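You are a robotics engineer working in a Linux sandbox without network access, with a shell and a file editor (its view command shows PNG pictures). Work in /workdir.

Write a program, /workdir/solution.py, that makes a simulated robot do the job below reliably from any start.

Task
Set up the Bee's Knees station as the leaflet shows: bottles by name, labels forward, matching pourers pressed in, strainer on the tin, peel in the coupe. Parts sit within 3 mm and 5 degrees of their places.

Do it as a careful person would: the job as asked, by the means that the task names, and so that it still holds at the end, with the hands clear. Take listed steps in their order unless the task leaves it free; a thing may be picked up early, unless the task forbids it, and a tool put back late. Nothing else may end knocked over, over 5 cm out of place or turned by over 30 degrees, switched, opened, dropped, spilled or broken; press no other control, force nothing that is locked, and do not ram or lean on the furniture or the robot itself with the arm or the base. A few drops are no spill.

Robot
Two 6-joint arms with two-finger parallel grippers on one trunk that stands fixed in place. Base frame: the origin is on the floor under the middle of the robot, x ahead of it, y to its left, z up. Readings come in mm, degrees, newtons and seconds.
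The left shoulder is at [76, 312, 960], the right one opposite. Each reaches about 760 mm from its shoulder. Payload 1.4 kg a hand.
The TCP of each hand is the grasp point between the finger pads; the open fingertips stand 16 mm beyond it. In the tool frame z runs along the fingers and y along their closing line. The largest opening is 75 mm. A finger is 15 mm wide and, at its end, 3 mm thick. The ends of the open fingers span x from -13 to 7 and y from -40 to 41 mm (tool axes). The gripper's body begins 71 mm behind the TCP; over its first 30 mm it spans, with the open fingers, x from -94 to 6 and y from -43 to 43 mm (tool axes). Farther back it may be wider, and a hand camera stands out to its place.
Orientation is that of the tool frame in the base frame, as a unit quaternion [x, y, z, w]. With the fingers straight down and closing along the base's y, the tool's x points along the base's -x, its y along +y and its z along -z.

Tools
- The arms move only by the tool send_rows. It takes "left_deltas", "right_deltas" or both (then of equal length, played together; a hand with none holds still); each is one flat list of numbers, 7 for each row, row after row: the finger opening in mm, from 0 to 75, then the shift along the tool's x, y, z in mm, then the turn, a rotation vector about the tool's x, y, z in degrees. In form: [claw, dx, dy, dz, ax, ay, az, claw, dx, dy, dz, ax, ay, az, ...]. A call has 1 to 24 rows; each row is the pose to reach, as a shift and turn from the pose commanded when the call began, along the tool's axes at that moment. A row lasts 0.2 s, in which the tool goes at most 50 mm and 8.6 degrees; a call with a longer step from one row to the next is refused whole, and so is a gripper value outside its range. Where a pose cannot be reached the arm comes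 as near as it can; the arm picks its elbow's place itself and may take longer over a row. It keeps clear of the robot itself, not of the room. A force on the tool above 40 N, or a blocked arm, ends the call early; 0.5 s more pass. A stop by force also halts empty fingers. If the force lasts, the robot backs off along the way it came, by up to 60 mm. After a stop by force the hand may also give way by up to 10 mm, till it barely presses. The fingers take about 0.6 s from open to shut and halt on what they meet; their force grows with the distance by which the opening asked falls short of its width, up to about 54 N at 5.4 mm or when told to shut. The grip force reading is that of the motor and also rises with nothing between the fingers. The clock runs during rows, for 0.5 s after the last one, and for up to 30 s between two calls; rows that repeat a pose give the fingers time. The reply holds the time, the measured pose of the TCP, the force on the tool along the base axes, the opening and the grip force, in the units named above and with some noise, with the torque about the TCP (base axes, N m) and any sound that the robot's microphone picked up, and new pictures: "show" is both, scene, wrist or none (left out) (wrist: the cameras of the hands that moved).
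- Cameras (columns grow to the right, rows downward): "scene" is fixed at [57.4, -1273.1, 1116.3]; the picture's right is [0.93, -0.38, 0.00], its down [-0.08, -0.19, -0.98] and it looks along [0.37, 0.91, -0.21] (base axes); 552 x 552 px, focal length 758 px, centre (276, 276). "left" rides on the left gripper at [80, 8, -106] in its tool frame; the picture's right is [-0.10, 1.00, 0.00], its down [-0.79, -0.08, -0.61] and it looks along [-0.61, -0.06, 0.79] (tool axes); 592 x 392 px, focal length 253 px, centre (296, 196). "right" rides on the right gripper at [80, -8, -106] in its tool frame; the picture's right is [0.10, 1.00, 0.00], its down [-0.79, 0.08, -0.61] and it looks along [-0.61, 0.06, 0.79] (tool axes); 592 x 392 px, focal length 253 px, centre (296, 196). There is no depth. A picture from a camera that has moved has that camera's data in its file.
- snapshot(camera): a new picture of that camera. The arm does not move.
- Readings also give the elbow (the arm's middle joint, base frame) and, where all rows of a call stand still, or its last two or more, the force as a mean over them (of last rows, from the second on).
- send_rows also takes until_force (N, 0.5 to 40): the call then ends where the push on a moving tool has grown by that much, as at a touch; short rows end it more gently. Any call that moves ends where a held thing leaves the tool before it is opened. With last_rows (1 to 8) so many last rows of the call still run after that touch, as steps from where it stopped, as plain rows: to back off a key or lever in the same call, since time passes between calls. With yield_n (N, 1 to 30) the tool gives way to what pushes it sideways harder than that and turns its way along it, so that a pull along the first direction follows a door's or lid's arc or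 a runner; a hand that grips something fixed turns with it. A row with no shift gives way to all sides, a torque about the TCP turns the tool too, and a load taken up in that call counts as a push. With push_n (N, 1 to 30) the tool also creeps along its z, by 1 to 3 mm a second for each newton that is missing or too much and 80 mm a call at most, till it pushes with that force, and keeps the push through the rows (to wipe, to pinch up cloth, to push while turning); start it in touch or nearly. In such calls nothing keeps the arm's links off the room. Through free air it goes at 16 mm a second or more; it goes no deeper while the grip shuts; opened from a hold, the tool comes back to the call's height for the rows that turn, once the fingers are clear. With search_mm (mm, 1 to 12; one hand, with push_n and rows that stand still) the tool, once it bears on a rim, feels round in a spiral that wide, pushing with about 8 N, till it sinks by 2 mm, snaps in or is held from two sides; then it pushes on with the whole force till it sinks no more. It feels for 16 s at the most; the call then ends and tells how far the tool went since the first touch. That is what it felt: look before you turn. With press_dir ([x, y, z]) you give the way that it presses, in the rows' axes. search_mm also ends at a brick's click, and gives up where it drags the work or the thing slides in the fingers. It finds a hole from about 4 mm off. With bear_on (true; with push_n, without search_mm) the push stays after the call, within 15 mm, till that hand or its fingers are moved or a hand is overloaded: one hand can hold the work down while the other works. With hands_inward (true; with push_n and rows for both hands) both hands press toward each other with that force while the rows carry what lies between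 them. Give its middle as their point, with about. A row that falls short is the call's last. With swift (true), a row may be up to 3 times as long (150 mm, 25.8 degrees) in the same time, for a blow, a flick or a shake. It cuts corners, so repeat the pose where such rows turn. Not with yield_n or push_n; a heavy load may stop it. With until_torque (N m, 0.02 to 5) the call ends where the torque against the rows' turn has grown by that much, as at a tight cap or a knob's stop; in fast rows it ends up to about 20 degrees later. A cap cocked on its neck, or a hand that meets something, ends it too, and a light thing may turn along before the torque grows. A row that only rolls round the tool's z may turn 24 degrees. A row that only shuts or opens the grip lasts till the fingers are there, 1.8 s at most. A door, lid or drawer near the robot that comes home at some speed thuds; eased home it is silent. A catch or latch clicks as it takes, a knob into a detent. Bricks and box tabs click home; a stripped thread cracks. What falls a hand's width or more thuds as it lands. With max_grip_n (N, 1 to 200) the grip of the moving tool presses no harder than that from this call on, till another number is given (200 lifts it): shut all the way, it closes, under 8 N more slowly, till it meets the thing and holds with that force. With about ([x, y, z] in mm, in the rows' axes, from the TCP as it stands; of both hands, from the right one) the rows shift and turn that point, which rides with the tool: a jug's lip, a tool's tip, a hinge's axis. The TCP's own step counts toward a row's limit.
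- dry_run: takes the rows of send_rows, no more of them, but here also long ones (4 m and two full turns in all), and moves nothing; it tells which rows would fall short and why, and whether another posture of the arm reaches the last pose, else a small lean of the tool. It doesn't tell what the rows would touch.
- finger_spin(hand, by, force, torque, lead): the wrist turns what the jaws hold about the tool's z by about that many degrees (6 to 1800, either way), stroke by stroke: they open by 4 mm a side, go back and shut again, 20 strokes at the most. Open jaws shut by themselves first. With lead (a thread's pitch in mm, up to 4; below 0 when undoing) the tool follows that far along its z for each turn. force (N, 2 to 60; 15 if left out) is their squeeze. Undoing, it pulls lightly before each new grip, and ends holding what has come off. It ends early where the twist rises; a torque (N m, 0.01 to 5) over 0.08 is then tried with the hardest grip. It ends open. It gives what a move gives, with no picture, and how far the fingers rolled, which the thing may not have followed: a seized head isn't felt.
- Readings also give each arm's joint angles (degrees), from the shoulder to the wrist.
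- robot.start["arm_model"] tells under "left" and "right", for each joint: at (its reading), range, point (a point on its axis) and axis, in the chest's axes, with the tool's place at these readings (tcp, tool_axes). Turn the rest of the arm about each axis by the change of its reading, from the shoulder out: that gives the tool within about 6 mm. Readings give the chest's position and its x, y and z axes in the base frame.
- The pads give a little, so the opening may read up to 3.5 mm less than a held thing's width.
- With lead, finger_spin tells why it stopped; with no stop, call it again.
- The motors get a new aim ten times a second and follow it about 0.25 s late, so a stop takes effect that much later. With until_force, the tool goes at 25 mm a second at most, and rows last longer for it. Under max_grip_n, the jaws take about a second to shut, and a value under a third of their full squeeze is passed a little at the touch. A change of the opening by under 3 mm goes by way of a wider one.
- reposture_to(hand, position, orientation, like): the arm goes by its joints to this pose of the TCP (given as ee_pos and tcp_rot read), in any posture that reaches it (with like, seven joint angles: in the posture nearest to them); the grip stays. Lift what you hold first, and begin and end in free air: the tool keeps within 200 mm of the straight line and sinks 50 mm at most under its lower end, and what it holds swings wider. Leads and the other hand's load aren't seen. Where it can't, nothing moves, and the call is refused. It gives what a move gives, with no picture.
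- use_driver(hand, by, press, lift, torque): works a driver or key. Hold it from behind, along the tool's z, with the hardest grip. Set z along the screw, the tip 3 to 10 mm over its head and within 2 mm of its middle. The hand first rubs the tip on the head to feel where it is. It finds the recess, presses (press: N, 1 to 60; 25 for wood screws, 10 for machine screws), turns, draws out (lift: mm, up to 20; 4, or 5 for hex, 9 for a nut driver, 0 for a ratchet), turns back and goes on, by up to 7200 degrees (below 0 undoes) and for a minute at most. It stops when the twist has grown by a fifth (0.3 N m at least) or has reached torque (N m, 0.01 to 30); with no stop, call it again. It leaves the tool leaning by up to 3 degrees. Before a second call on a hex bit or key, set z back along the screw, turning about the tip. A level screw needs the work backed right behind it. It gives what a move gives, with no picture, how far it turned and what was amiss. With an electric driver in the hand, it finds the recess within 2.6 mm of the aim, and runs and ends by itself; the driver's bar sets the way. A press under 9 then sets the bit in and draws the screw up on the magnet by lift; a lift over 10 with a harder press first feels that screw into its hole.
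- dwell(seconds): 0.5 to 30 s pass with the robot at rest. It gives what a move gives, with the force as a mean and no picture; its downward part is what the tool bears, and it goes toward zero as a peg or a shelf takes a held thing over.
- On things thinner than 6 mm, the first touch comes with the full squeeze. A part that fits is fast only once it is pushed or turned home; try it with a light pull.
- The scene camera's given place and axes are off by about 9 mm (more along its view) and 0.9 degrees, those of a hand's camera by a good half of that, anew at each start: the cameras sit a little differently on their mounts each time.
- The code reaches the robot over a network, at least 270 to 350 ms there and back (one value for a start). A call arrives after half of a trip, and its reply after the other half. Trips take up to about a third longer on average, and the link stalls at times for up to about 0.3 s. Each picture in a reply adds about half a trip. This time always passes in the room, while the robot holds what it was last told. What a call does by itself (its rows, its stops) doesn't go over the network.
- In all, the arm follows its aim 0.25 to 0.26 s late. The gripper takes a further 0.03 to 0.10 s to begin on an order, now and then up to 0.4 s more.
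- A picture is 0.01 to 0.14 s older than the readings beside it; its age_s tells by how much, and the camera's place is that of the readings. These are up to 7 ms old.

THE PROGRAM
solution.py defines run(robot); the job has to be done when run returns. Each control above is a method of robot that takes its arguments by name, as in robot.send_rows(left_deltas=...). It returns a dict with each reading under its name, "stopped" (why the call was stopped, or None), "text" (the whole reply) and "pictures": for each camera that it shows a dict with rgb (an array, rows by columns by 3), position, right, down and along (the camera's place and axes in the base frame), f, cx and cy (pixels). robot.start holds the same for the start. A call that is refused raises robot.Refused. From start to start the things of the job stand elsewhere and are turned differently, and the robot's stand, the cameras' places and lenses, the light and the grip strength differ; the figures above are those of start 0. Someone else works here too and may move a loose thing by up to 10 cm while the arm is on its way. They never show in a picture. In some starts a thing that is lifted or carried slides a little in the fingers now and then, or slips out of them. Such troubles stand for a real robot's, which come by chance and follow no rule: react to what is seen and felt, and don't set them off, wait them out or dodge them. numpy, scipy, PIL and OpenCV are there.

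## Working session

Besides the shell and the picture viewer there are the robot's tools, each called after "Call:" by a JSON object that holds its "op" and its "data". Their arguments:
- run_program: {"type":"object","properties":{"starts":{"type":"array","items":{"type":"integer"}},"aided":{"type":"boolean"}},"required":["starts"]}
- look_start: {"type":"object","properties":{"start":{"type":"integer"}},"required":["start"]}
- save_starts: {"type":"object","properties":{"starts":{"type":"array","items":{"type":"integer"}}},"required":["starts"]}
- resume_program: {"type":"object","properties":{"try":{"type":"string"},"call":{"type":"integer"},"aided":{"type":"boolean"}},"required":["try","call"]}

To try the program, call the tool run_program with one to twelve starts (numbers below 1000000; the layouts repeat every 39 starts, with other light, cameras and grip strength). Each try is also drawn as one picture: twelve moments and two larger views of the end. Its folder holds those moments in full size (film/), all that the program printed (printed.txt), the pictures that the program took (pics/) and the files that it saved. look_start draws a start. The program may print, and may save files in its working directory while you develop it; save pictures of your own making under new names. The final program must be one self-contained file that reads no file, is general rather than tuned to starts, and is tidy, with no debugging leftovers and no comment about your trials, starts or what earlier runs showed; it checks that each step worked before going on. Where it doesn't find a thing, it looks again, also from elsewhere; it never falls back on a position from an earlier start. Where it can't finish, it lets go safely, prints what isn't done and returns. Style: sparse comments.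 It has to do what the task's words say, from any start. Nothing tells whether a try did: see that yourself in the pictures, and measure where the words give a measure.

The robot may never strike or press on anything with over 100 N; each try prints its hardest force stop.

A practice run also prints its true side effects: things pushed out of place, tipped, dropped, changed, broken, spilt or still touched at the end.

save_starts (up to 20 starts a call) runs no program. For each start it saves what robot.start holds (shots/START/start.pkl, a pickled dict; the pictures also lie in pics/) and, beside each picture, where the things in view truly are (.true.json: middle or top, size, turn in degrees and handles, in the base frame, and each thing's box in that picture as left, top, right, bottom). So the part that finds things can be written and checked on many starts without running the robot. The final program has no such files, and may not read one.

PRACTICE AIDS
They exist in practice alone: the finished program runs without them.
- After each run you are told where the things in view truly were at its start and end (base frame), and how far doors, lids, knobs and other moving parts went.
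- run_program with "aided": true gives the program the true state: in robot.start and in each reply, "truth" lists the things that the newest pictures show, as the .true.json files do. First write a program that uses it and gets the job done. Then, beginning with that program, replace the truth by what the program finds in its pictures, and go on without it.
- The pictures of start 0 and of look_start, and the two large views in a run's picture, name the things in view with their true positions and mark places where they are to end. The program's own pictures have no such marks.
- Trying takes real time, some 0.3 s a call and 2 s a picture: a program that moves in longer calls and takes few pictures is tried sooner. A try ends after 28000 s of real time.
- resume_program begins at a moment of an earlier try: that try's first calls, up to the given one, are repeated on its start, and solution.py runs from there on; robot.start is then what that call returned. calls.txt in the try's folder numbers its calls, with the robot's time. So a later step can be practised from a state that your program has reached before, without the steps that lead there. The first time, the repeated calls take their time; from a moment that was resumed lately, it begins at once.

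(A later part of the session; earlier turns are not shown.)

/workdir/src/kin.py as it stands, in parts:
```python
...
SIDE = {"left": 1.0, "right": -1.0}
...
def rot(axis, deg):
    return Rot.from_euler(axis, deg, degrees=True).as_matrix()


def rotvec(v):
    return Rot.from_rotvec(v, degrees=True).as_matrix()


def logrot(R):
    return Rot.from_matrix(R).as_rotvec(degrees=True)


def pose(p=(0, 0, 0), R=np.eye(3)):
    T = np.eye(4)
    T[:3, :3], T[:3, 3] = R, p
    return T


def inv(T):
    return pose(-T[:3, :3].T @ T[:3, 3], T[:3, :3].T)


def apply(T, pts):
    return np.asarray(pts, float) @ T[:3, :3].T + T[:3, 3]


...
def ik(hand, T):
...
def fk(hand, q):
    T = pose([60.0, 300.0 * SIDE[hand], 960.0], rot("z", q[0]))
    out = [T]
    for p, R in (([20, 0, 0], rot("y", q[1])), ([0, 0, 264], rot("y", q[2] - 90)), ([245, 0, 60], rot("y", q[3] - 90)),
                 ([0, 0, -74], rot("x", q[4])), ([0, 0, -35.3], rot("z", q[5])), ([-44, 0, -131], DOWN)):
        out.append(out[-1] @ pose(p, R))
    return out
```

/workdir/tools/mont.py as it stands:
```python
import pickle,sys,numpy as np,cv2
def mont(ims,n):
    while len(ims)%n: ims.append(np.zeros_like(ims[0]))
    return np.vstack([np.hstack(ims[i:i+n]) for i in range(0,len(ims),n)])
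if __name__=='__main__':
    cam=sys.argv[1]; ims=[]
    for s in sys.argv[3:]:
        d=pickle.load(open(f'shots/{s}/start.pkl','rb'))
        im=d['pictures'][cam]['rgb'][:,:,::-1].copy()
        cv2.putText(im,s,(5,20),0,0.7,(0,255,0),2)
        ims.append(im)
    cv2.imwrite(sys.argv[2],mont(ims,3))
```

```bash
cd /workdir; python3 - <<'E'
import pickle,numpy as np,cv2,sys
sys.path.insert(0,'tools')
from mont import mont
L=pickle.load(open('runs/005_start4/log.pkl','rb'))
ims=[]
for h in ['left','right']:
    rs=[r for t,r in L[1:] if t[0]==h and h in r['pictures']][:4]
    for r in (rs[0],rs[2]):
        im=cv2.resize(r['pictures'][h]['rgb'][:,:,::-1],None,fx=1.6,fy=1.6,interpolation=cv2.INTER_CUBIC)
        im=(255*(im/255.)**0.6).astype(np.uint8)
        ims.append(im[200:]); print(r[h+'_grip_width'])
cv2.imwrite('v/a.png',mont(ims,2))
E
```

```text
74.9
25.1
74.9
25.1
```

View /workdir/v/a.png

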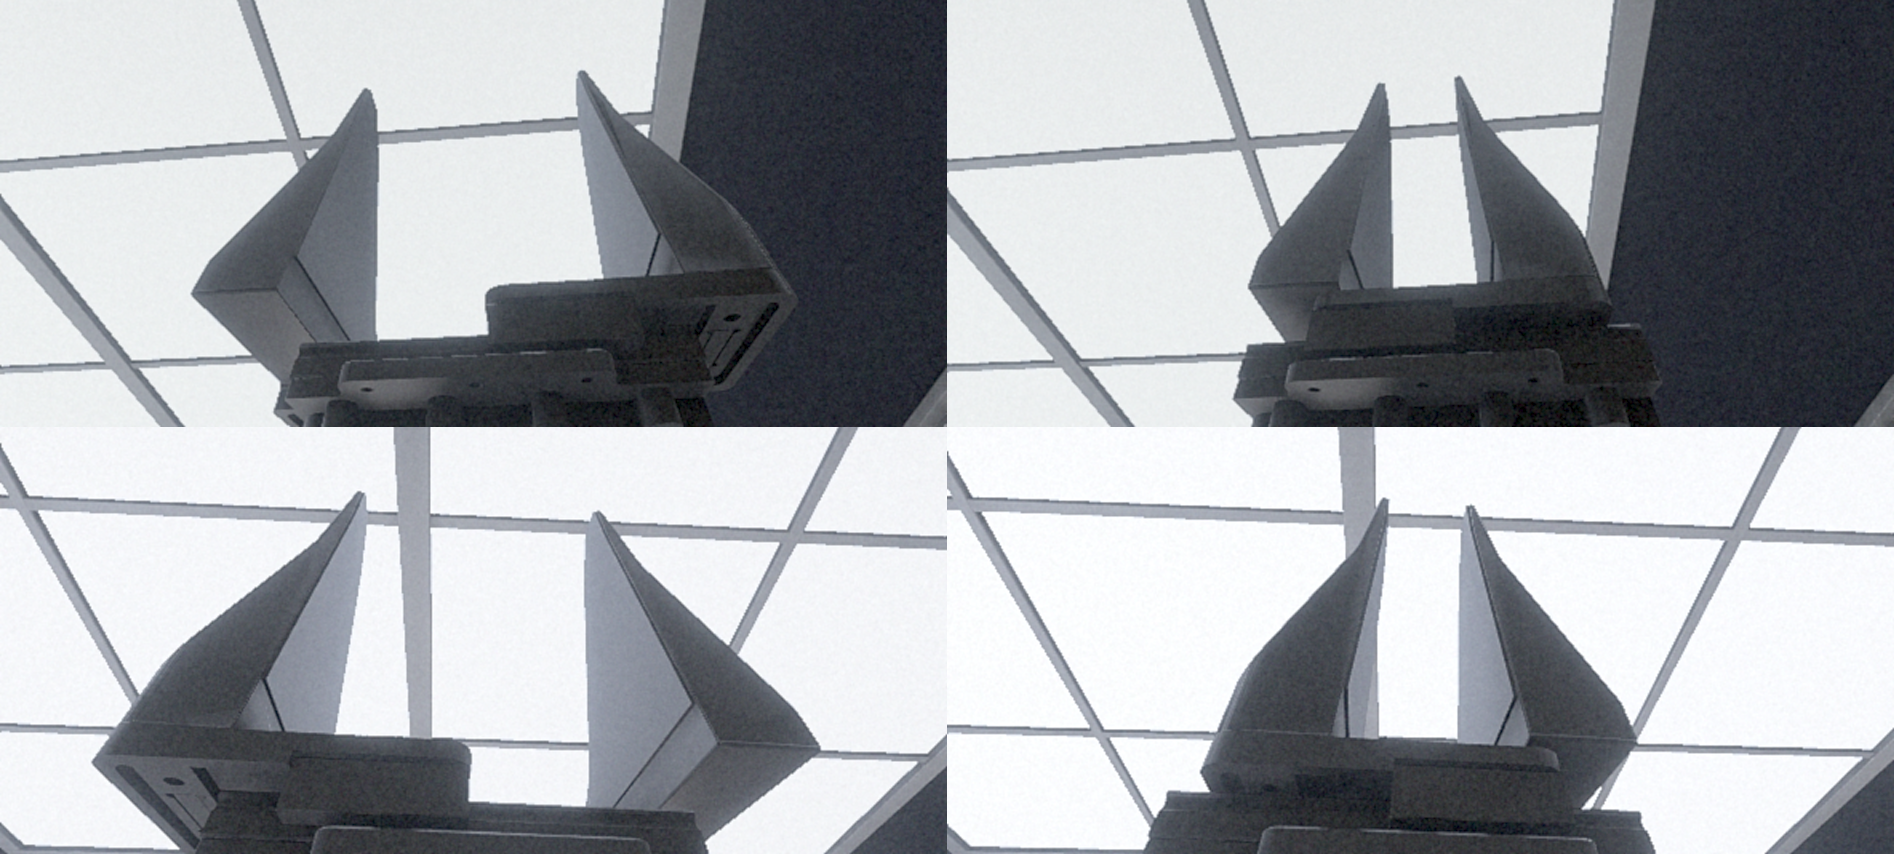

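```bash
cd /workdir; cat > tools/boardfit.py <<'E'
import sys,pickle
sys.path.insert(0,'/workdir/src'); sys.path.insert(0,'/workdir/tools')
from kin import *
from scipy.optimize import least_squares
from scipy import ndimage as ndi
def campose(p):
    U,_,V=np.linalg.svd(np.c_[p['right'],p['down'],p['along']]); return pose(p['position'],U@V)
def meas(r,h): return pose(r[h+'_ee_pos'],Rot.from_quat(r[h+'_tcp_rot']).as_matrix())
def step(x): return pose(x[:3],rotvec(x[3:6]))
def proj(c,K=(252.7,296,196,0)):
    x=c[...,:2]/np.maximum(c[...,2:],1e-3)
    x=x*(1+K[3]*(x*x).sum(-1,keepdims=True))
    return x*K[0]+[K[1]-0.5,K[2]-0.5]
def sample(img,uv):
    uv=uv.astype(np.float32); return cv2.remap(img,uv[...,0],uv[...,1],cv2.INTER_LINEAR,borderMode=cv2.BORDER_REPLICATE)
G0=dict(px=95,py=57,ps=27.5,ry=-48,r0=31.5,r1=22.5,r2=35.5,d=12,d0=12,d1=10,d2=6,ly=14,lw=35,lh=9,rx0=-95,rx2=95)
def board_edges(g):
    P,N,K=[],[],[]
    def rect(cx,cy,a,b,z,kind,n1,n2,sg=1):
        for nx,ny in ((1,0),(-1,0),(0,1),(0,-1)):
            for t in np.linspace(-.85,.85,n2 if nx else n1):
                P.append((cx+(nx*a if nx else t*a),cy+(ny*b if ny else t*b),z));N.append((sg*nx,sg*ny,0));K.append(kind)
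    def circ(cx,cy,r,z,kind):
        for a in np.arange(24)*np.pi/12:
            P.append((cx+r*np.cos(a),cy+r*np.sin(a),z));N.append((-np.cos(a),-np.sin(a),0));K.append(kind)
    rect(0,0,150,100,0,0,24,16);rect(0,0,150,100,-24,1,24,16)
    for i in (-1,0,1):
        rect(i*g['px'],g['py'],g['ps'],g['ps'],0,2,6,6,-1);rect(i*g['px'],g['py'],g['ps'],g['ps'],-g['d'],3,6,6,-1)
        rect(i*g['px'],g['ly'],g['lw'],g['lh'],0,5+i,6,2)
        x=(g['rx0'],0,g['rx2'])[i+1]
        circ(x,g['ry'],g['r%d'%(i+1)],0,2);circ(x,g['ry'],g['r%d'%(i+1)],-g['d%d'%(i+1)],3)
    return np.array(P),np.array(N,float),np.array(K)
def fingermask(h):
    m=np.zeros((392,592),np.uint8)
    pts=np.int32([(215,130),(250,130),(245,280),(345,280),(345,140),(385,140),(540,310),(520,392),(30,392),(25,300)])
    cv2.fillPoly(m,[pts],1)
    return m if h=='right' else m[:,::-1].copy()
def find(img,C,P,N,K,rad,mask,KK=(252.7,296,196,0)):
    eye=inv(C)[:3,3]; d=eye-P; face=(d*N).sum(1)/np.linalg.norm(d,axis=1)
    col=np.ones((len(P),3))/3
    ok=np.ones(len(P),bool)
    col[(K==0)&(face>0)]*=-1; ok[(K==0)&(face>0)&(face<0.15)]=False
    ok[(K==1)&(face<0.15)]=False
    col[K==2]*=-1; ok[((K==2)|(K==3))&(face<0.3)]=False
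    col[K==4]=[.6,-.6,0]; col[K==5]=[-.3,-.4,.5]; col[K==6]=[-.6,0,.4]
    if rad>4: ok[K==3]=False
    uv=proj(apply(C,P),KK); t=proj(apply(C,P+np.cross([0,0,1],N)*.5),KK)-uv; t/=np.linalg.norm(t,axis=1)[:,None]
    n=np.c_[t[:,1],-t[:,0]]; n*=np.sign(((proj(apply(C,P+N*.5),KK)-uv)*n).sum(1))[:,None]
    ok&=(uv[:,0]>4)&(uv[:,0]<587)&(uv[:,1]>4)&(uv[:,1]<387)&(apply(C,P)[:,2]>30)
    ok&=sample(mask,uv[None])[0]==0
    s=np.arange(-rad-1,rad+1.01,.5)
    pr=sum(sample(img,uv[:,None]+s[None,:,None]*n[:,None]+k*t[:,None]) for k in (-1.5,0,1.5))/3
    v=(pr*col[:,None]).sum(2); g=ndi.gaussian_filter1d(v,1.4,axis=1,order=1)*2
    g2=g*np.exp(-.5*(s/rad)**2); g2[:,:2]=g2[:,-2:]=-9
    pk=(g>=np.roll(g,1,1))&(g>=np.roll(g,-1,1))
    i=np.where(pk,g2,-9).argmax(1).clip(1,len(s)-2); a=np.arange(len(P))
    g0,g1,g3=g[a,i-1],g[a,i],g[a,i+1]
    off=s[i]+.25*(g0-g3)/np.minimum(g0-2*g1+g3,-1e-6)
    ok&=(g1>3)&pk[a,i]
    return ok,uv+off[:,None]*n,n
def fit(p,h,B):
    img=p['rgb'].astype(np.float32); C=inv(campose(p))@B; mask=fingermask(h)
    xs,ys=np.meshgrid(np.arange(-220,221,2.),np.arange(-120,141,2.))
    top=sample(cv2.GaussianBlur(img,(0,0),1),proj(apply(C,np.dstack([xs,ys,0*xs]))))
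    r,g,b=np.log(top+10).transpose(2,0,1)
    fs=[(g-r>0.15),(g-b>0.45)&(r-g<0.25),(r-g>0.35)&(r-b>.45)]
    fs=[cv2.blur(f.astype(np.float32),(33,9)) for f in fs]
    best=(-1,)
    for sc in (.85,.92,1,1.08,1.16):
        for a in range(-9,10,3):
            dx,dy=int(round(47.5*sc*np.cos(np.radians(a)))),int(round(47.5*sc*np.sin(np.radians(a))))
            S=np.sqrt(fs[1])+np.sqrt(np.roll(fs[0],(dy,dx),(0,1)))+np.sqrt(np.roll(fs[2],(-dy,-dx),(0,1)))
            i=np.unravel_index(S.argmax(),S.shape)
            if S[i]>best[0]: best=(S[i],xs[i],ys[i],dx*2,dy*2)
    _,x,y,dx,dy=best
    uv0=proj(apply(C,[(x+k*dx,y+k*dy,0) for k in (-1,0,1)]))
    sig=np.array([8,8,8,3,3,3.])
    x=least_squares(lambda x:np.r_[(proj(apply(step(x)@C,[(k*95,14,0) for k in (-1,0,1)]))-uv0).ravel()/3,x/sig],np.zeros(6)).x
    P,N,K=board_edges(G0)
    for rad in (14,10,6,4,2.5,2):
        ok,uv,n=find(img,step(x)@C,P,N,K,rad,mask)
        res=least_squares(lambda x:np.r_[((proj(apply(step(x)@C,P[ok]))-uv[ok])*n[ok]).sum(1),x/sig*.3],x,loss='cauchy',f_scale=rad/5);x=res.x
    return step(x)@C,ok,uv,n,res.fun[:-6]
if __name__=='__main__':
    from mont import mont
    out=[];ims=[]
    for s in (0,4,8,25):
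        L=pickle.load(open(f'runs/005_start{s}/log.pkl','rb'))
        t=[t for t in L[0][1]['truth'] if t['name']=='station board'][0]
        B=pose(t['centre'][:2]+[764],rot('z',t['yaw']))
        for h in SIDE:
            rs=[(t,r) for t,r in L[1:] if t[0]==h and h in r['pictures']]
            for k,(t,r) in enumerate(rs):
                if k<4: continue
                p=r['pictures'][h]; C,ok,uv,n,e=fit(p,h,B)
                Tt=B@inv(C); Tn=campose(p); q,_=ik(h,meas(r,h))
                out.append(dict(s=s,h=h,C=C,ok=ok,uv=uv,n=n,e=e,B=B,Tn=Tn,q=q,tcp=meas(r,h),cmd=t[1],prev=rs[k-1][0][1]))
                if s==4: print(s,h,q.round(0),ok.sum(),np.median(abs(e)).round(2),(Tt[:3,3]-Tn[:3,3]).round(1),logrot(Tt[:3,:3]@Tn[:3,:3].T).round(1))
                if k==8:
                    im=p['rgb'][:,:,::-1].copy()
                    for u,ee in zip(uv[ok],e): cv2.circle(im,tuple(np.int32(u+.5)),1,(0,255,0) if abs(ee)<.5 else (0,0,255),-1)
                    ims.append(im)
    pickle.dump(out,open('v/fits.pkl','wb'));cv2.imwrite('v/a.png',mont(ims[:6],3))
E
python3 tools/boardfit.py
```

```text
4 left [-29. -15. 115.  49. -13.  18.] 198 0.33 [-1.7 12.   4.7] [ 3.2  3.7 -0.8]
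4 left [-52.  13.  86.  77.   9.  86.] 162 0.27 [ 0.  18.9 -2.4] [ 3.4  2.7 -1.6]
4 left [-16.  16.  87.  61. -14. -17.] 169 0.68 [ 14.4  22.7 -11.9] [-1.9  5.4 -1.8]
4 left [-22.  22.  80.  70.  -4.  -0.] 135 0.26 [ 7.4 12.2 12.4] [ 1.9  4.9 -1.2]
4 left [-33.  35.  62.  83.  -1.  58.] 120 0.33 [10.1 13.6  6.7] [ 1.7  4.6 -1.6]
4 left [-32.  12.  86.  56.  10. -37.] 123 0.24 [19.1 16.4  5.4] [ 2.8  5.7 -1.9]
4 left [-31.  32.  67.  72.  -2. -16.] 150 0.47 [14.4 17.3  0.5] [ 1.4  4.8 -1.8]
4 left [-73.   1.  98.  56.  35. 106.] 172 0.47 [  7.2  23.  -11.2] [ 5.6  2.  -1.5]
4 left [-14.   3.  99.  67. -19.  -1.] 181 0.23 [ 2.1  9.3 14. ] [ 1.4  4.4 -1.3]
4 left [-27. -21. 116.  58. -13.   3.] 230 0.27 [ 0.4 15.1  7.3] [ 2.5  4.1 -1.1]
4 left [-23.  -9. 111.  51. -18. -41.] 185 0.26 [ 7.4 15.8  0.6] [ 1.9  4.2 -1.3]
4 left [-27.  -7. 101.  63.   7. -10.] 158 0.18 [ 5.  16.7 11.4] [ 2.5  4.9 -1.5]
4 left [ -8.  -9. 111.  55. -20. -72.] 190 0.28 [10.2 12.7 -3.5] [ 0.4  4.6 -1.4]
4 left [-55.  14.  80.  82.   9. 113.] 157 0.34 [ 3.5 22.  -2.1] [ 2.9  3.2 -1.9]
4 left [-30.  25.  75.  74. -15. -95.] 155 0.25 [22.9 11.8 -3.9] [ 1.9  5.3 -1.7]
4 left [-26.   1.  90.  68. -13. -80.] 171 0.2 [18.3 11.4  1.4] [ 2.4  4.7 -1.6]
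4 left [-33.  16.  83.  82. -13.  87.] 96 0.23 [16.8 16.1  4.3] [ 1.   4.9 -1.9]
4 left [-30.  26.  68.  75. -15. -19.] 170 0.38 [14.3 18.1  1.8] [ 1.5  4.7 -1.6]
4 left [-60.  34.  56.  81.   0.  26.] 147 0.23 [ 7.1 22.4  9.5] [ 4.2  2.  -1.5]
4 left [-30.   1.  92.  64. -10. -76.] 171 0.24 [20.2 12.4  1.2] [ 2.8  4.9 -1.7]
4 left [-61.   4. 104.  32.  12.  65.] 178 0.38 [  3.7  29.1 -10.8] [ 4.4  1.7 -2. ]
4 left [-70.  14.  82.  73.  29.  53.] 184 0.35 [ 7.1 19.6  5.1] [ 6.1  2.2 -0.9]
4 right [ 46.  25.  68.  82. -12. -40.] 160 0.3 [ 1.9  6.6 -4.7] [-2.4  0.2 -2.7]
4 right [ 50.  11.  85.  69.  -4. -54.] 145 0.26 [ 0.9  7.1 -8.4] [-2.4  0.2 -2.8]
4 right [26. 20. 96. 46. 19. 45.] 163 0.32 [ 1.9  4.3 -0. ] [-1.7  2.4 -2.2]
4 right [ 22.   2. 110.  48.  36.  20.] 171 0.24 [3.5 6.3 0.7] [-1.5  3.2 -1.7]
4 right [ 19.  17. 111.  55.  16. -74.] 77 0.31 [ 25.9 -10.4  -7.2] [ 1.2  5.5 -0.7]
4 right [ 60.  -7.  99.  60. -11. -64.] 181 0.37 [ 3.8 14.4 -5.9] [-2.7  0.9 -2.9]
4 right [ 19. -18. 113.  72.   0. -51.] 173 0.36 [5.5 7.  3.4] [-1.3  2.2 -2.9]
4 right [30. 36. 71. 67.  3. -2.] 105 0.36 [4.8 6.6 1.3] [-2.6  1.7 -2.8]
4 right [ 47. -28. 128.  44. -18.  22.] 220 0.33 [1.3 4.9 0.2] [-1.1  1.  -2.3]
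4 right [ 9. 13. 84. 71.  6. 17.] 189 0.19 [4.8 4.8 0.4] [-0.8  2.  -2.4]
4 right [ 15.  11. 116.  22.  21.  52.] 136 0.27 [ 3.2  3.8 -1.4] [-0.7  2.8 -2.4]
4 right [ 54.  31.  82.  67. -19. -89.] 164 0.43 [ 8.8 -5.9 -7.4] [-1.   0.3 -2.5]
4 right [ 57.  -7. 121.  43. -15.   2.] 192 0.34 [3.5 5.1 1.8] [-1.8  1.3 -3. ]
4 right [34. 22. 81. 61. -2. 39.] 139 0.37 [11.8  1.1 -5.3] [-0.7  2.9 -2.2]
4 right [ 54. -18. 115.  57.  -7.  37.] 196 0.27 [-2.7  4.5  0.8] [-2.   0.6 -2.8]
4 right [ 38.  36.  66.  67.   4. -16.] 119 0.34 [ 3.2  8.4 -2.9] [-2.6  1.1 -2.5]
4 right [ 60.  11.  97.  60. -10.  17.] 150 0.31 [-2.2  6.7 -2.6] [-2.6 -0.2 -2.9]
4 right [  29.   17.   96.   61.   11. -111.] 95 0.29 [ 13.4   7.1 -14. ] [-2.7  2.6 -2.8]
4 right [  18.   14.   90.   74.   23. -111.] 58 0.36 [-100.6   -6.   -32.6] [  0.1 -15.2  -1.6]
4 right [25. 32. 66. 77.  7. 13.] 151 0.37 [ 5.5  4.  -0.8] [-1.7  1.9 -2.3]
4 right [ 54.  17.  80.  69.   7. -26.] 157 0.3 [-2.1 12.5 -6.5] [-3.4  0.2 -2.9]
4 right [ 21.   3. 117.  45.  24.  69.] 168 0.32 [-1.3  3.9 -1.3] [-1.5  2.  -2.2]
```

View /workdir/v/a.png

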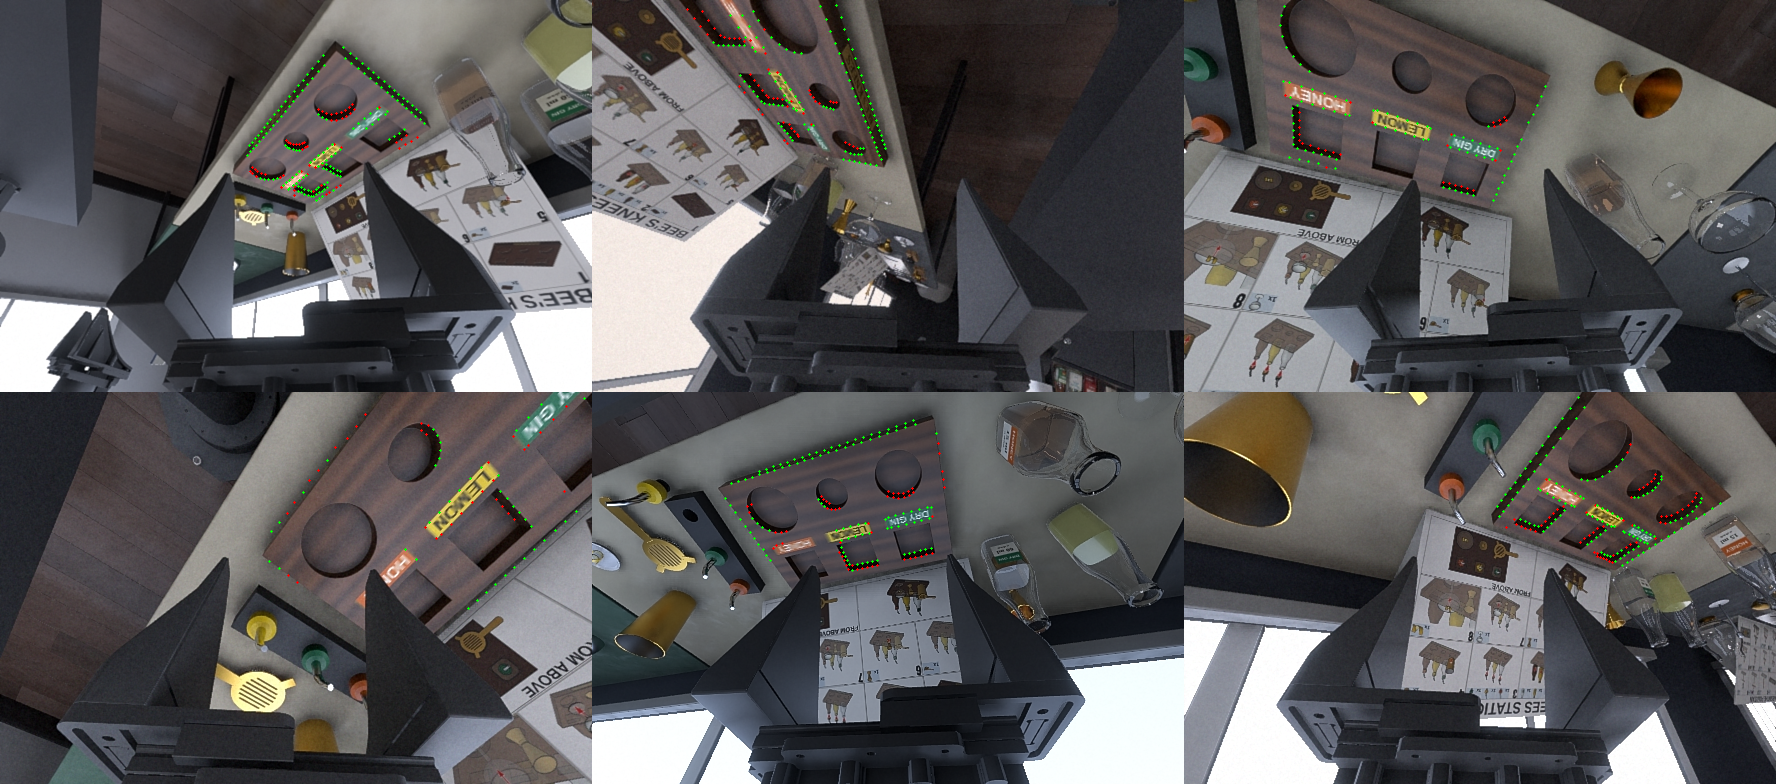

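```bash
cd /workdir; cat > tools/boardgeo.py <<'E'
from boardfit import *
import boardfit
F=pickle.load(open('v/fits.pkl','rb'))
F=[f for f in F if f['ok'].sum()>110 and np.median(abs(f['e']))<.45]
print(len(F))
keys=list(G0); 
def solve(F,freeK=True):
    g=np.r_[[G0[k] for k in keys],252.7,296,196,0.,0.]; Cs=[f['C'] for f in F]
    for it in range(10):
        def res(g,Cs):
            P,N,K=board_edges(dict(zip(keys,g)))
            return [((proj(apply(C,P[f['ok']]),g[-5:-1])-f['uv'][f['ok']])*f['n'][f['ok']]).sum(1) for f,C in zip(F,Cs)]
        r0=res(g,Cs)
        Jg=[res(g+np.eye(len(g))[i]*1e-4,Cs) for i in range(len(g))]
        Jc=[res(g,[step(np.eye(6)[i]*1e-4)@C for C in Cs]) for i in range(6)]
        H=np.eye(len(g))*1e-6;b=np.zeros(len(g));st=[]
        if not freeK: H[-5:,-5:]+=np.eye(5)*1e12
        for k,r in enumerate(r0):
            w=1/np.sqrt(1+(r/(.4 if it>3 else 1))**2)
            A=np.array([(J[k]-r)*1e4 for J in Jg]).T*w[:,None];Bm=np.array([(J[k]-r)*1e4 for J in Jc]).T*w[:,None];r=r*w
            Pi=np.linalg.pinv(Bm);A2=A-Bm@(Pi@A);H+=A2.T@A2;b+=A2.T@r;st.append((Pi,A,r))
        d=-np.linalg.solve(H,b);g+=d
        Cs=[step(-Pi@(r+A@d))@C for (Pi,A,r),C in zip(st,Cs)]
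    print({k:round(float(v),2) for k,v in zip(keys,g)},g[-5:-1].round(3),np.median(abs(np.concatenate(r0))))
solve(F);solve(F,False)
for s in (0,4,8,25):
    for h in SIDE: solve([f for f in F if f['s']==s and f['h']==h])
E
python3 tools/boardgeo.py
```

```text
158
{'px': 95.13, 'py': 55.94, 'ps': 27.54, 'ry': -50.0, 'r0': 30.09, 'r1': 21.34, 'r2': 35.35, 'd': 14.28, 'd0': 14.15, 'd1': 13.84, 'd2': 13.5, 'ly': 12.12, 'lw': 34.31, 'lh': 8.83, 'rx0': -95.09, 'rx2': 95.08} [ 2.51723e+02  2.95850e+02  1.94946e+02 -1.00000e-03] 0.1154229535446201
{'px': 95.12, 'py': 55.93, 'ps': 27.54, 'ry': -50.0, 'r0': 30.11, 'r1': 21.35, 'r2': 35.36, 'd': 14.28, 'd0': 14.14, 'd1': 13.83, 'd2': 13.5, 'ly': 12.14, 'lw': 34.31, 'lh': 8.83, 'rx0': -95.09, 'rx2': 95.09} [252.7 296.  196.   -0. ] 0.11627573565983881
{'px': 95.09, 'py': 56.04, 'ps': 27.37, 'ry': -49.89, 'r0': 30.0, 'r1': 21.18, 'r2': 35.08, 'd': 13.9, 'd0': 14.18, 'd1': 13.68, 'd2': 12.94, 'ly': 12.22, 'lw': 34.16, 'lh': 8.9, 'rx0': -94.96, 'rx2': 95.13} [2.51449e+02 2.94844e+02 1.94471e+02 1.00000e-03] 0.10218341829323263
{'px': 95.14, 'py': 56.02, 'ps': 27.51, 'ry': -50.03, 'r0': 30.06, 'r1': 21.38, 'r2': 35.41, 'd': 14.19, 'd0': 13.85, 'd1': 13.58, 'd2': 13.18, 'ly': 12.25, 'lw': 34.46, 'lh': 8.93, 'rx0': -95.14, 'rx2': 95.04} [251.177 296.036 193.903   0.   ] 0.12230588077113325
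{'px': 95.08, 'py': 55.92, 'ps': 27.4, 'ry': -50.06, 'r0': 30.12, 'r1': 21.31, 'r2': 35.27, 'd': 14.26, 'd0': 14.44, 'd1': 14.05, 'd2': 13.36, 'ly': 12.05, 'lw': 34.19, 'lh': 8.8, 'rx0': -95.06, 'rx2': 94.93} [252.017 296.107 194.935  -0.   ] 0.10558105387890612
{'px': 95.09, 'py': 56.04, 'ps': 27.54, 'ry': -49.93, 'r0': 30.14, 'r1': 21.34, 'r2': 35.39, 'd': 14.45, 'd0': 14.05, 'd1': 13.62, 'd2': 13.89, 'ly': 12.19, 'lw': 34.37, 'lh': 8.8, 'rx0': -95.06, 'rx2': 95.09} [251.658 296.068 195.026   0.   ] 0.1168207927739569
{'px': 95.16, 'py': 55.88, 'ps': 27.58, 'ry': -50.03, 'r0': 30.26, 'r1': 21.51, 'r2': 35.43, 'd': 14.58, 'd0': 14.85, 'd1': 14.54, 'd2': 14.12, 'ly': 12.04, 'lw': 34.18, 'lh': 8.69, 'rx0': -95.13, 'rx2': 95.16} [252.921 295.937 196.258   0.   ] 0.08950556523466345
{'px': 95.14, 'py': 56.06, 'ps': 27.48, 'ry': -49.98, 'r0': 30.15, 'r1': 21.43, 'r2': 35.54, 'd': 14.22, 'd0': 13.76, 'd1': 13.68, 'd2': 13.84, 'ly': 12.14, 'lw': 34.4, 'lh': 8.76, 'rx0': -95.04, 'rx2': 95.19} [251.782 296.068 195.002  -0.   ] 0.12380279853633175
{'px': 95.03, 'py': 55.62, 'ps': 27.66, 'ry': -50.14, 'r0': 30.18, 'r1': 21.41, 'r2': 35.36, 'd': 14.47, 'd0': 14.61, 'd1': 14.36, 'd2': 13.94, 'ly': 11.98, 'lw': 34.1, 'lh': 8.82, 'rx0': -94.96, 'rx2': 94.85} [251.979 296.118 195.005  -0.   ] 0.09690959607025967
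{'px': 95.05, 'py': 55.84, 'ps': 27.57, 'ry': -50.0, 'r0': 29.85, 'r1': 21.22, 'r2': 35.34, 'd': 14.17, 'd0': 13.87, 'd1': 13.54, 'd2': 13.58, 'ly': 12.11, 'lw': 34.39, 'lh': 8.93, 'rx0': -95.27, 'rx2': 95.08} [ 2.50857e+02  2.95859e+02  1.93687e+02 -3.00000e-03] 0.1193477296154821
```

```bash
cd /workdir; sed -i 's/^G0=.*/G0=dict(px=95,py=56,ps=27.5,ry=-50,r0=30.1,r1=21.3,r2=35.3,d=14,d0=14,d1=14,d2=14,ly=12,lw=34.2,lh=8.9,rx0=-95,rx2=95)/' tools/boardfit.py; python3 tools/boardfit.py >/dev/null; cat > tools/kinfit.py <<'E'
from boardfit import *
F=pickle.load(open('v/fits.pkl','rb'))
F=[f for f in F if f['ok'].sum()>100 and np.median(abs(f['e']))<.22]
print(len(F))
P,N,K=board_edges(G0)
AX=[2,1,1,1,0,2]
def torque(h,q):
    Ts=fk(h,q); ms=[(1,1.5,[0,0,132]),(2,1.0,[122,0,50]),(3,.45,[20,0,-50]),(4,.35,[0,0,0]),(5,.7,[-10,0,-30])]
    t=np.zeros(6)
    for k,m,c in ms:
        p=apply(Ts[k],c)
        for j in range(k+1): t[j]+=Ts[j][:3,AX[j]]@np.cross((p-Ts[j][:3,3])/1000,[0,0,-9.81*m])
    return t
for f in F:
    f['tq']=torque(f['h'],f['q']); f['dir']=np.sign(ik(f['h'],f['cmd'])[0]-ik(f['h'],f['prev'])[0]); f['M']=inv(f['tcp'])@f['Tn']
    ok=f['ok']; w=1/np.sqrt(1+(f['e']/.4)**2)
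    g=lambda x:((proj(apply(step(x)@f['C'],P[ok]))-f['uv'][ok])*f['n'][ok]).sum(1)*w
    J=np.array([(g(np.eye(6)[i]*1e-4)-g(np.zeros(6)))*1e4 for i in range(6)]).T
    f['L']=np.linalg.cholesky(J.T@J/len(J)).T
def model(x,f,opt):
    q=f['q']+x[6:12]
    if 'c' in opt: q=q+x[12:18]*f['tq']
    if 'b' in opt: q=q+x[18:24]*f['dir']
    if 's' in opt: q=q+x[24:30]*np.tanh(f['tq']/.03)
    if 'g' in opt: q=q+x[30:36]*(f['q']-[0,20,90,60,0,0])/57.3
    T=fk(f['h'],q)[-1]@f['M']@step(x[:6])
    if 'B' in opt:
        b=pose([60,300*SIDE[f['h']],960]);T=b@step(x[36:42])@inv(b)@T
    return inv(T)@f['B']@pose([x[42],x[43],0],rot('z',x[44]))
sig=np.r_[[4]*3,[.5]*3,[3]*6,[1]*24,[3]*3,[1]*3,.3,.3,.3]
import sys
for opt in sys.argv[1:]:
  print('==',opt)
  for s in (0,4,8,25):
    for h in SIDE:
        G=[f for f in F if f['s']==s and f['h']==h]
        def res(x):
            o=[]
            for f in G:
                D=model(x,f,opt)@inv(f['C']);o.append(f['L']@np.r_[D[:3,3],logrot(D[:3,:3])])
            return np.r_[np.ravel(o)/.15,x/sig]
        r=least_squares(res,np.zeros(45),loss='soft_l1',max_nfev=12);x=r.x
        e=np.linalg.norm(r.fun[:-45].reshape(-1,6)*.15,axis=1)
        np.set_printoptions(suppress=True,linewidth=200)
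        print(s,h[0],len(G),'px %.2f max %.2f'%(np.median(e),e.max()),'m',x[:6].round(1),'o',x[6:12].round(1),*[k+str(x[i:i+6].round(2)) for k,i in zip('cbsgB',range(12,42,6)) if k in opt])
E
python3 tools/kinfit.py o c cb cbsgB
```

```text
169
== o
0 l 22 px 0.37 max 1.88 m [-1.5  1.3 -0.2 -0.2 -0.   0.2] o [-1.3  0.8 -0.9  1.3  3.5 -1.7]
0 r 22 px 0.50 max 1.16 m [-5.1 -0.2 -4.   0.1  0.1 -0.2] o [-0.   0.7 -0.7  0.4  0.2  2.9]
4 l 22 px 1.14 max 3.83 m [-0.   0.6 -0.6  0.5 -0.2  0.6] o [ 2.1 -0.3  1.1  3.1 -0.8 -0.7]
4 r 19 px 0.49 max 1.14 m [-1.  -0.5  8.4  0.5 -0.4 -0.1] o [-0.3  0.2 -0.1  1.7 -0.2 -2.3]
8 l 21 px 0.57 max 2.39 m [ 1.6  1.3 -1.7  0.1  0.3 -0.7] o [ 1.  -0.   0.6  0.3 -0.6 -1.9]
8 r 21 px 1.09 max 2.38 m [-0.1  0.1  0.2  0.4  0.2 -0.1] o [-1.   0.3  0.2  1.5 -0.8  0.6]
25 l 21 px 0.45 max 1.48 m [-2.5  5.5 -1.6  0.5 -0.9  1.1] o [ 0.8 -0.4  1.   1.9  0.9  2.3]
25 r 21 px 1.16 max 2.89 m [ 0.   0.3 -0.4  0.6  0.4 -0.4] o [-0.5 -0.2  0.5  2.1 -1.4  0.7]
== c
0 l 22 px 1.61 max 3.75 m [-0.   0.1  0.1 -0.6 -0.5  1. ] o [ 0.1 -0.  -0.   0.1  2.3 -1.1] c[-0.    0.02  0.05  0.17 -0.09 -0.  ]
0 r 22 px 0.99 max 3.35 m [-0.1 -0.  -0.1  0.5 -0.  -1.2] o [ 0.3 -0.1 -0.   0.1 -0.1  1.2] c[ 0.    0.04 -0.03  0.13 -0.06  0.  ]
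4 l 22 px 1.83 max 6.61 m [ 0.1  0.1 -0.1 -0.1 -0.2  0.9] o [ 1.  -0.3  0.1  1.   0.2 -0.9] c[ 0.   -0.03  0.46  0.41 -0.18  0.01]
4 r 19 px 1.96 max 4.13 m [-0.   0.2  0.3 -0.2 -0.9  0.6] o [-0.5  0.5 -0.1  0.1 -0.1 -1. ] c[-0.    0.09  0.03  0.35 -0.19  0.  ]
8 l 21 px 0.42 max 1.17 m [ 2.7  1.2 -1.1  0.2  0.2 -0.7] o [ 0.9 -0.5 -0.5  0.5 -0.5 -1.7] c[0.   0.05 0.2  0.37 0.6  0.1 ]
8 r 21 px 1.31 max 2.63 m [-0.1  0.   0.1  0.1  0.3 -0.3] o [-0.9  0.2 -0.   0.7 -0.9  0.6] c[-0.   -0.01  0.1   0.38 -0.48 -0.01]
25 l 21 px 0.56 max 1.49 m [-2.2  2.   0.9  0.4 -0.8  1. ] o [ 0.8  1.9 -0.8  3.1  0.9  2. ] c[-0.   -0.13 -0.22  0.95  0.66  0.22]
25 r 21 px 0.90 max 1.75 m [-0.1  0.2 -0.   0.8  0.4 -0.4] o [-0.3  0.1  0.1  2.2 -1.6  0.7] c[ 0.   -0.03 -0.05  1.04 -0.18  0.02]
== cb
0 l 22 px 3.29 max 7.88 m [ 0.   0.   0.  -0.1  0.1  0.5] o [ 0.6 -0.  -0.   0.   1.3 -0.4] c[-0.    0.04  0.02  0.04 -0.03 -0.  ] b[-0.16 -0.11  0.   -0.22  0.18 -0.02]
0 r 22 px 0.74 max 2.01 m [-0.2 -0.1 -0.1  0.7 -0.1 -1.3] o [ 0.2 -0.2 -0.1  0.2  0.1  1.4] c[ 0.    0.02 -0.05  0.37 -0.08 -0.  ] b[-0.13  0.05  0.06  0.01 -0.06 -0.07]
4 l 22 px 2.23 max 7.51 m [ 0.   0.  -0.  -0.1  0.   0.4] o [ 0.5 -0.1  0.1  0.4  0.5 -0.4] c[-0.   -0.06  0.6   0.17 -0.02  0.  ] b[ 0.08 -0.15 -0.11  0.01  0.1  -0.15]
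4 r 19 px 1.81 max 6.40 m [-0.1  0.   0.  -0.  -0.6  0.1] o [-0.6  0.1  0.  -0.  -0.3 -0.3] c[ 0.    0.05  0.12  0.01 -0.01 -0.  ] b[-0.34 -0.22  0.1   0.09 -0.03 -0.02]
8 l 21 px 0.41 max 1.56 m [ 0.8 -0.  -0.4  0.2  0.3 -0.2] o [ 0.9 -0.2 -0.1  0.6 -0.5 -1.3] c[-0.    0.03  0.04  0.37  0.25  0.  ] b[-0.19 -0.01  0.03 -0.03 -0.16 -0.06]
8 r 21 px 1.71 max 5.49 m [-0.  -0.  -0.   0.2 -0.1 -0.2] o [-0.4  0.1  0.  -0.  -0.6  0.1] c[ 0.   -0.02  0.22  0.03  0.03  0.  ] b[-0.13 -0.08  0.09  0.12 -0.03 -0.03]
25 l 21 px 1.09 max 3.22 m [-0.1  0.1  0.  -0.2 -0.5 -0.4] o [ 0.9  0.1 -0.   0.3  1.   0.3] c[ 0.   -0.04  0.22  0.42 -0.17  0.  ] b[-0.18  0.04 -0.07 -0.1   0.1  -0.14]
25 r 21 px 2.30 max 3.37 m [-0.  -0.  -0.1  0.2  0.1 -0.5] o [-0.5 -0.   0.1  0.2 -0.9  0.5] c[-0.   -0.03  0.34  0.11  0.02  0.  ] b[-0.24 -0.17  0.01  0.11  0.01 -0.06]
== cbsgB
0 l 22 px 0.49 max 1.43 m [-0.   0.1  0.1 -0.3 -0.7  0.7] o [-0.5  0.1 -0.1  0.1  3.  -1. ] c[ 0.    0.08 -0.04  0.4  -0.07  0.  ] b[-0.2  -0.11 -0.07 -0.03 -0.09 -0.27] s[ 0.    0.11 -0.07  0.09 -0.02  0.09] g[-0.17 -0.14  0.07 -0.07  0.18  0.01] B[ 0.11 -0.08  0.03  0.54 -0.67 -0.47]
0 r 22 px 0.70 max 1.71 m [-0.2 -0.1 -0.1  0.6 -0.1 -1.3] o [ 0.1 -0.  -0.1 -0.1  0.3  1.5] c[ 0.    0.03  0.02  0.15 -0.01 -0.  ] b[-0.1   0.08  0.04 -0.05 -0.01 -0.05] s[-0.   -0.05 -0.08  0.2   0.06 -0.08] g[-0.16  0.   -0.12 -0.14 -0.03 -0.  ] B[ 0.05 -0.02  0.01 -0.2  -0.41  0.12]
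4 l 22 px 1.99 max 6.44 m [ 0.   0.  -0.  -0.  -0.   0.3] o [ 0.3 -0.   0.1  0.3  0.3 -0.3] c[ 0.   -0.08  0.59  0.16 -0.02  0.  ] b[ 0.08 -0.16 -0.08  0.05  0.06 -0.13] s[-0.   -0.03  0.11  0.27 -0.07  0.04] g[-0.26  0.02 -0.09  0.05  0.04 -0.16] B[ 0.03  0.07  0.03  0.14 -0.28  0.27]
4 r 19 px 1.40 max 6.34 m [-0.1  0.   0.1 -0.  -0.5  0.2] o [-0.3  0.1  0.   0.  -0.  -0.4] c[ 0.    0.05  0.12 -0.   -0.03  0.  ] b[-0.26 -0.3   0.11  0.15 -0.03 -0.07] s[-0.    0.09  0.02  0.02 -0.16 -0.  ] g[-0.3  -0.09 -0.04  0.1   0.1   0.  ] B[ 0.04  0.01 -0.01 -0.1  -0.   -0.34]
8 l 21 px 0.63 max 1.50 m [ 0.1 -0.  -0.1  0.2  0.1  0.4] o [ 0.1 -0.1  0.   0.1  0.1 -0.4] c[ 0.   -0.    0.09  0.11 -0.01 -0.  ] b[-0.18 -0.07 -0.01  0.01 -0.12 -0.04] s[-0.   -0.06  0.    0.31  0.05 -0.1 ] g[-0.11  0.05 -0.05 -0.05  0.03 -0.06] B[ 0.02  0.04  0.02  0.07 -0.25  0.06]
8 r 21 px 0.63 max 1.36 m [-0.1  0.  -0.1  0.2  0.  -0.1] o [-0.1  0.1 -0.   0.3 -0.7  0.4] c[-0.    0.    0.13  0.2  -0.04 -0.  ] b[-0.23 -0.07 -0.01  0.09 -0.05 -0.01] s[-0.    0.14 -0.01  0.16 -0.01 -0.08] g[-0.52 -0.15  0.12  0.02  0.05 -0.06] B[ 0.14 -0.01  0.06 -0.38 -0.6  -0.12]
25 l 21 px 0.80 max 2.47 m [-0.1  0.1  0.  -0.  -0.5 -0.4] o [ 0.3  0.1 -0.   0.3  0.8  0.3] c[ 0.   -0.03  0.19  0.32  0.02 -0.  ] b[-0.15  0.05 -0.06 -0.07  0.05 -0.03] s[-0.    0.1  -0.01  0.25 -0.07 -0.03] g[-0.46 -0.12 -0.01 -0.06  0.02 -0.22] B[ 0.11 -0.    0.05  0.24 -0.4   0.35]
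25 r 21 px 0.92 max 2.06 m [ 0.  -0.  -0.1  0.4  0.6 -0.5] o [-0.2 -0.1  0.   0.4 -1.2  0.7] c[ 0.   -0.03  0.29  0.29  0.03  0.  ] b[-0.16 -0.04  0.08  0.11 -0.15 -0.2 ] s[-0.   -0.06  0.04  0.4  -0.02  0.04] g[-0.28  0.06 -0.27  0.05 -0.15 -0.37] B[ 0.06 -0.07  0.06 -0.34 -0.54 -0.16]
```

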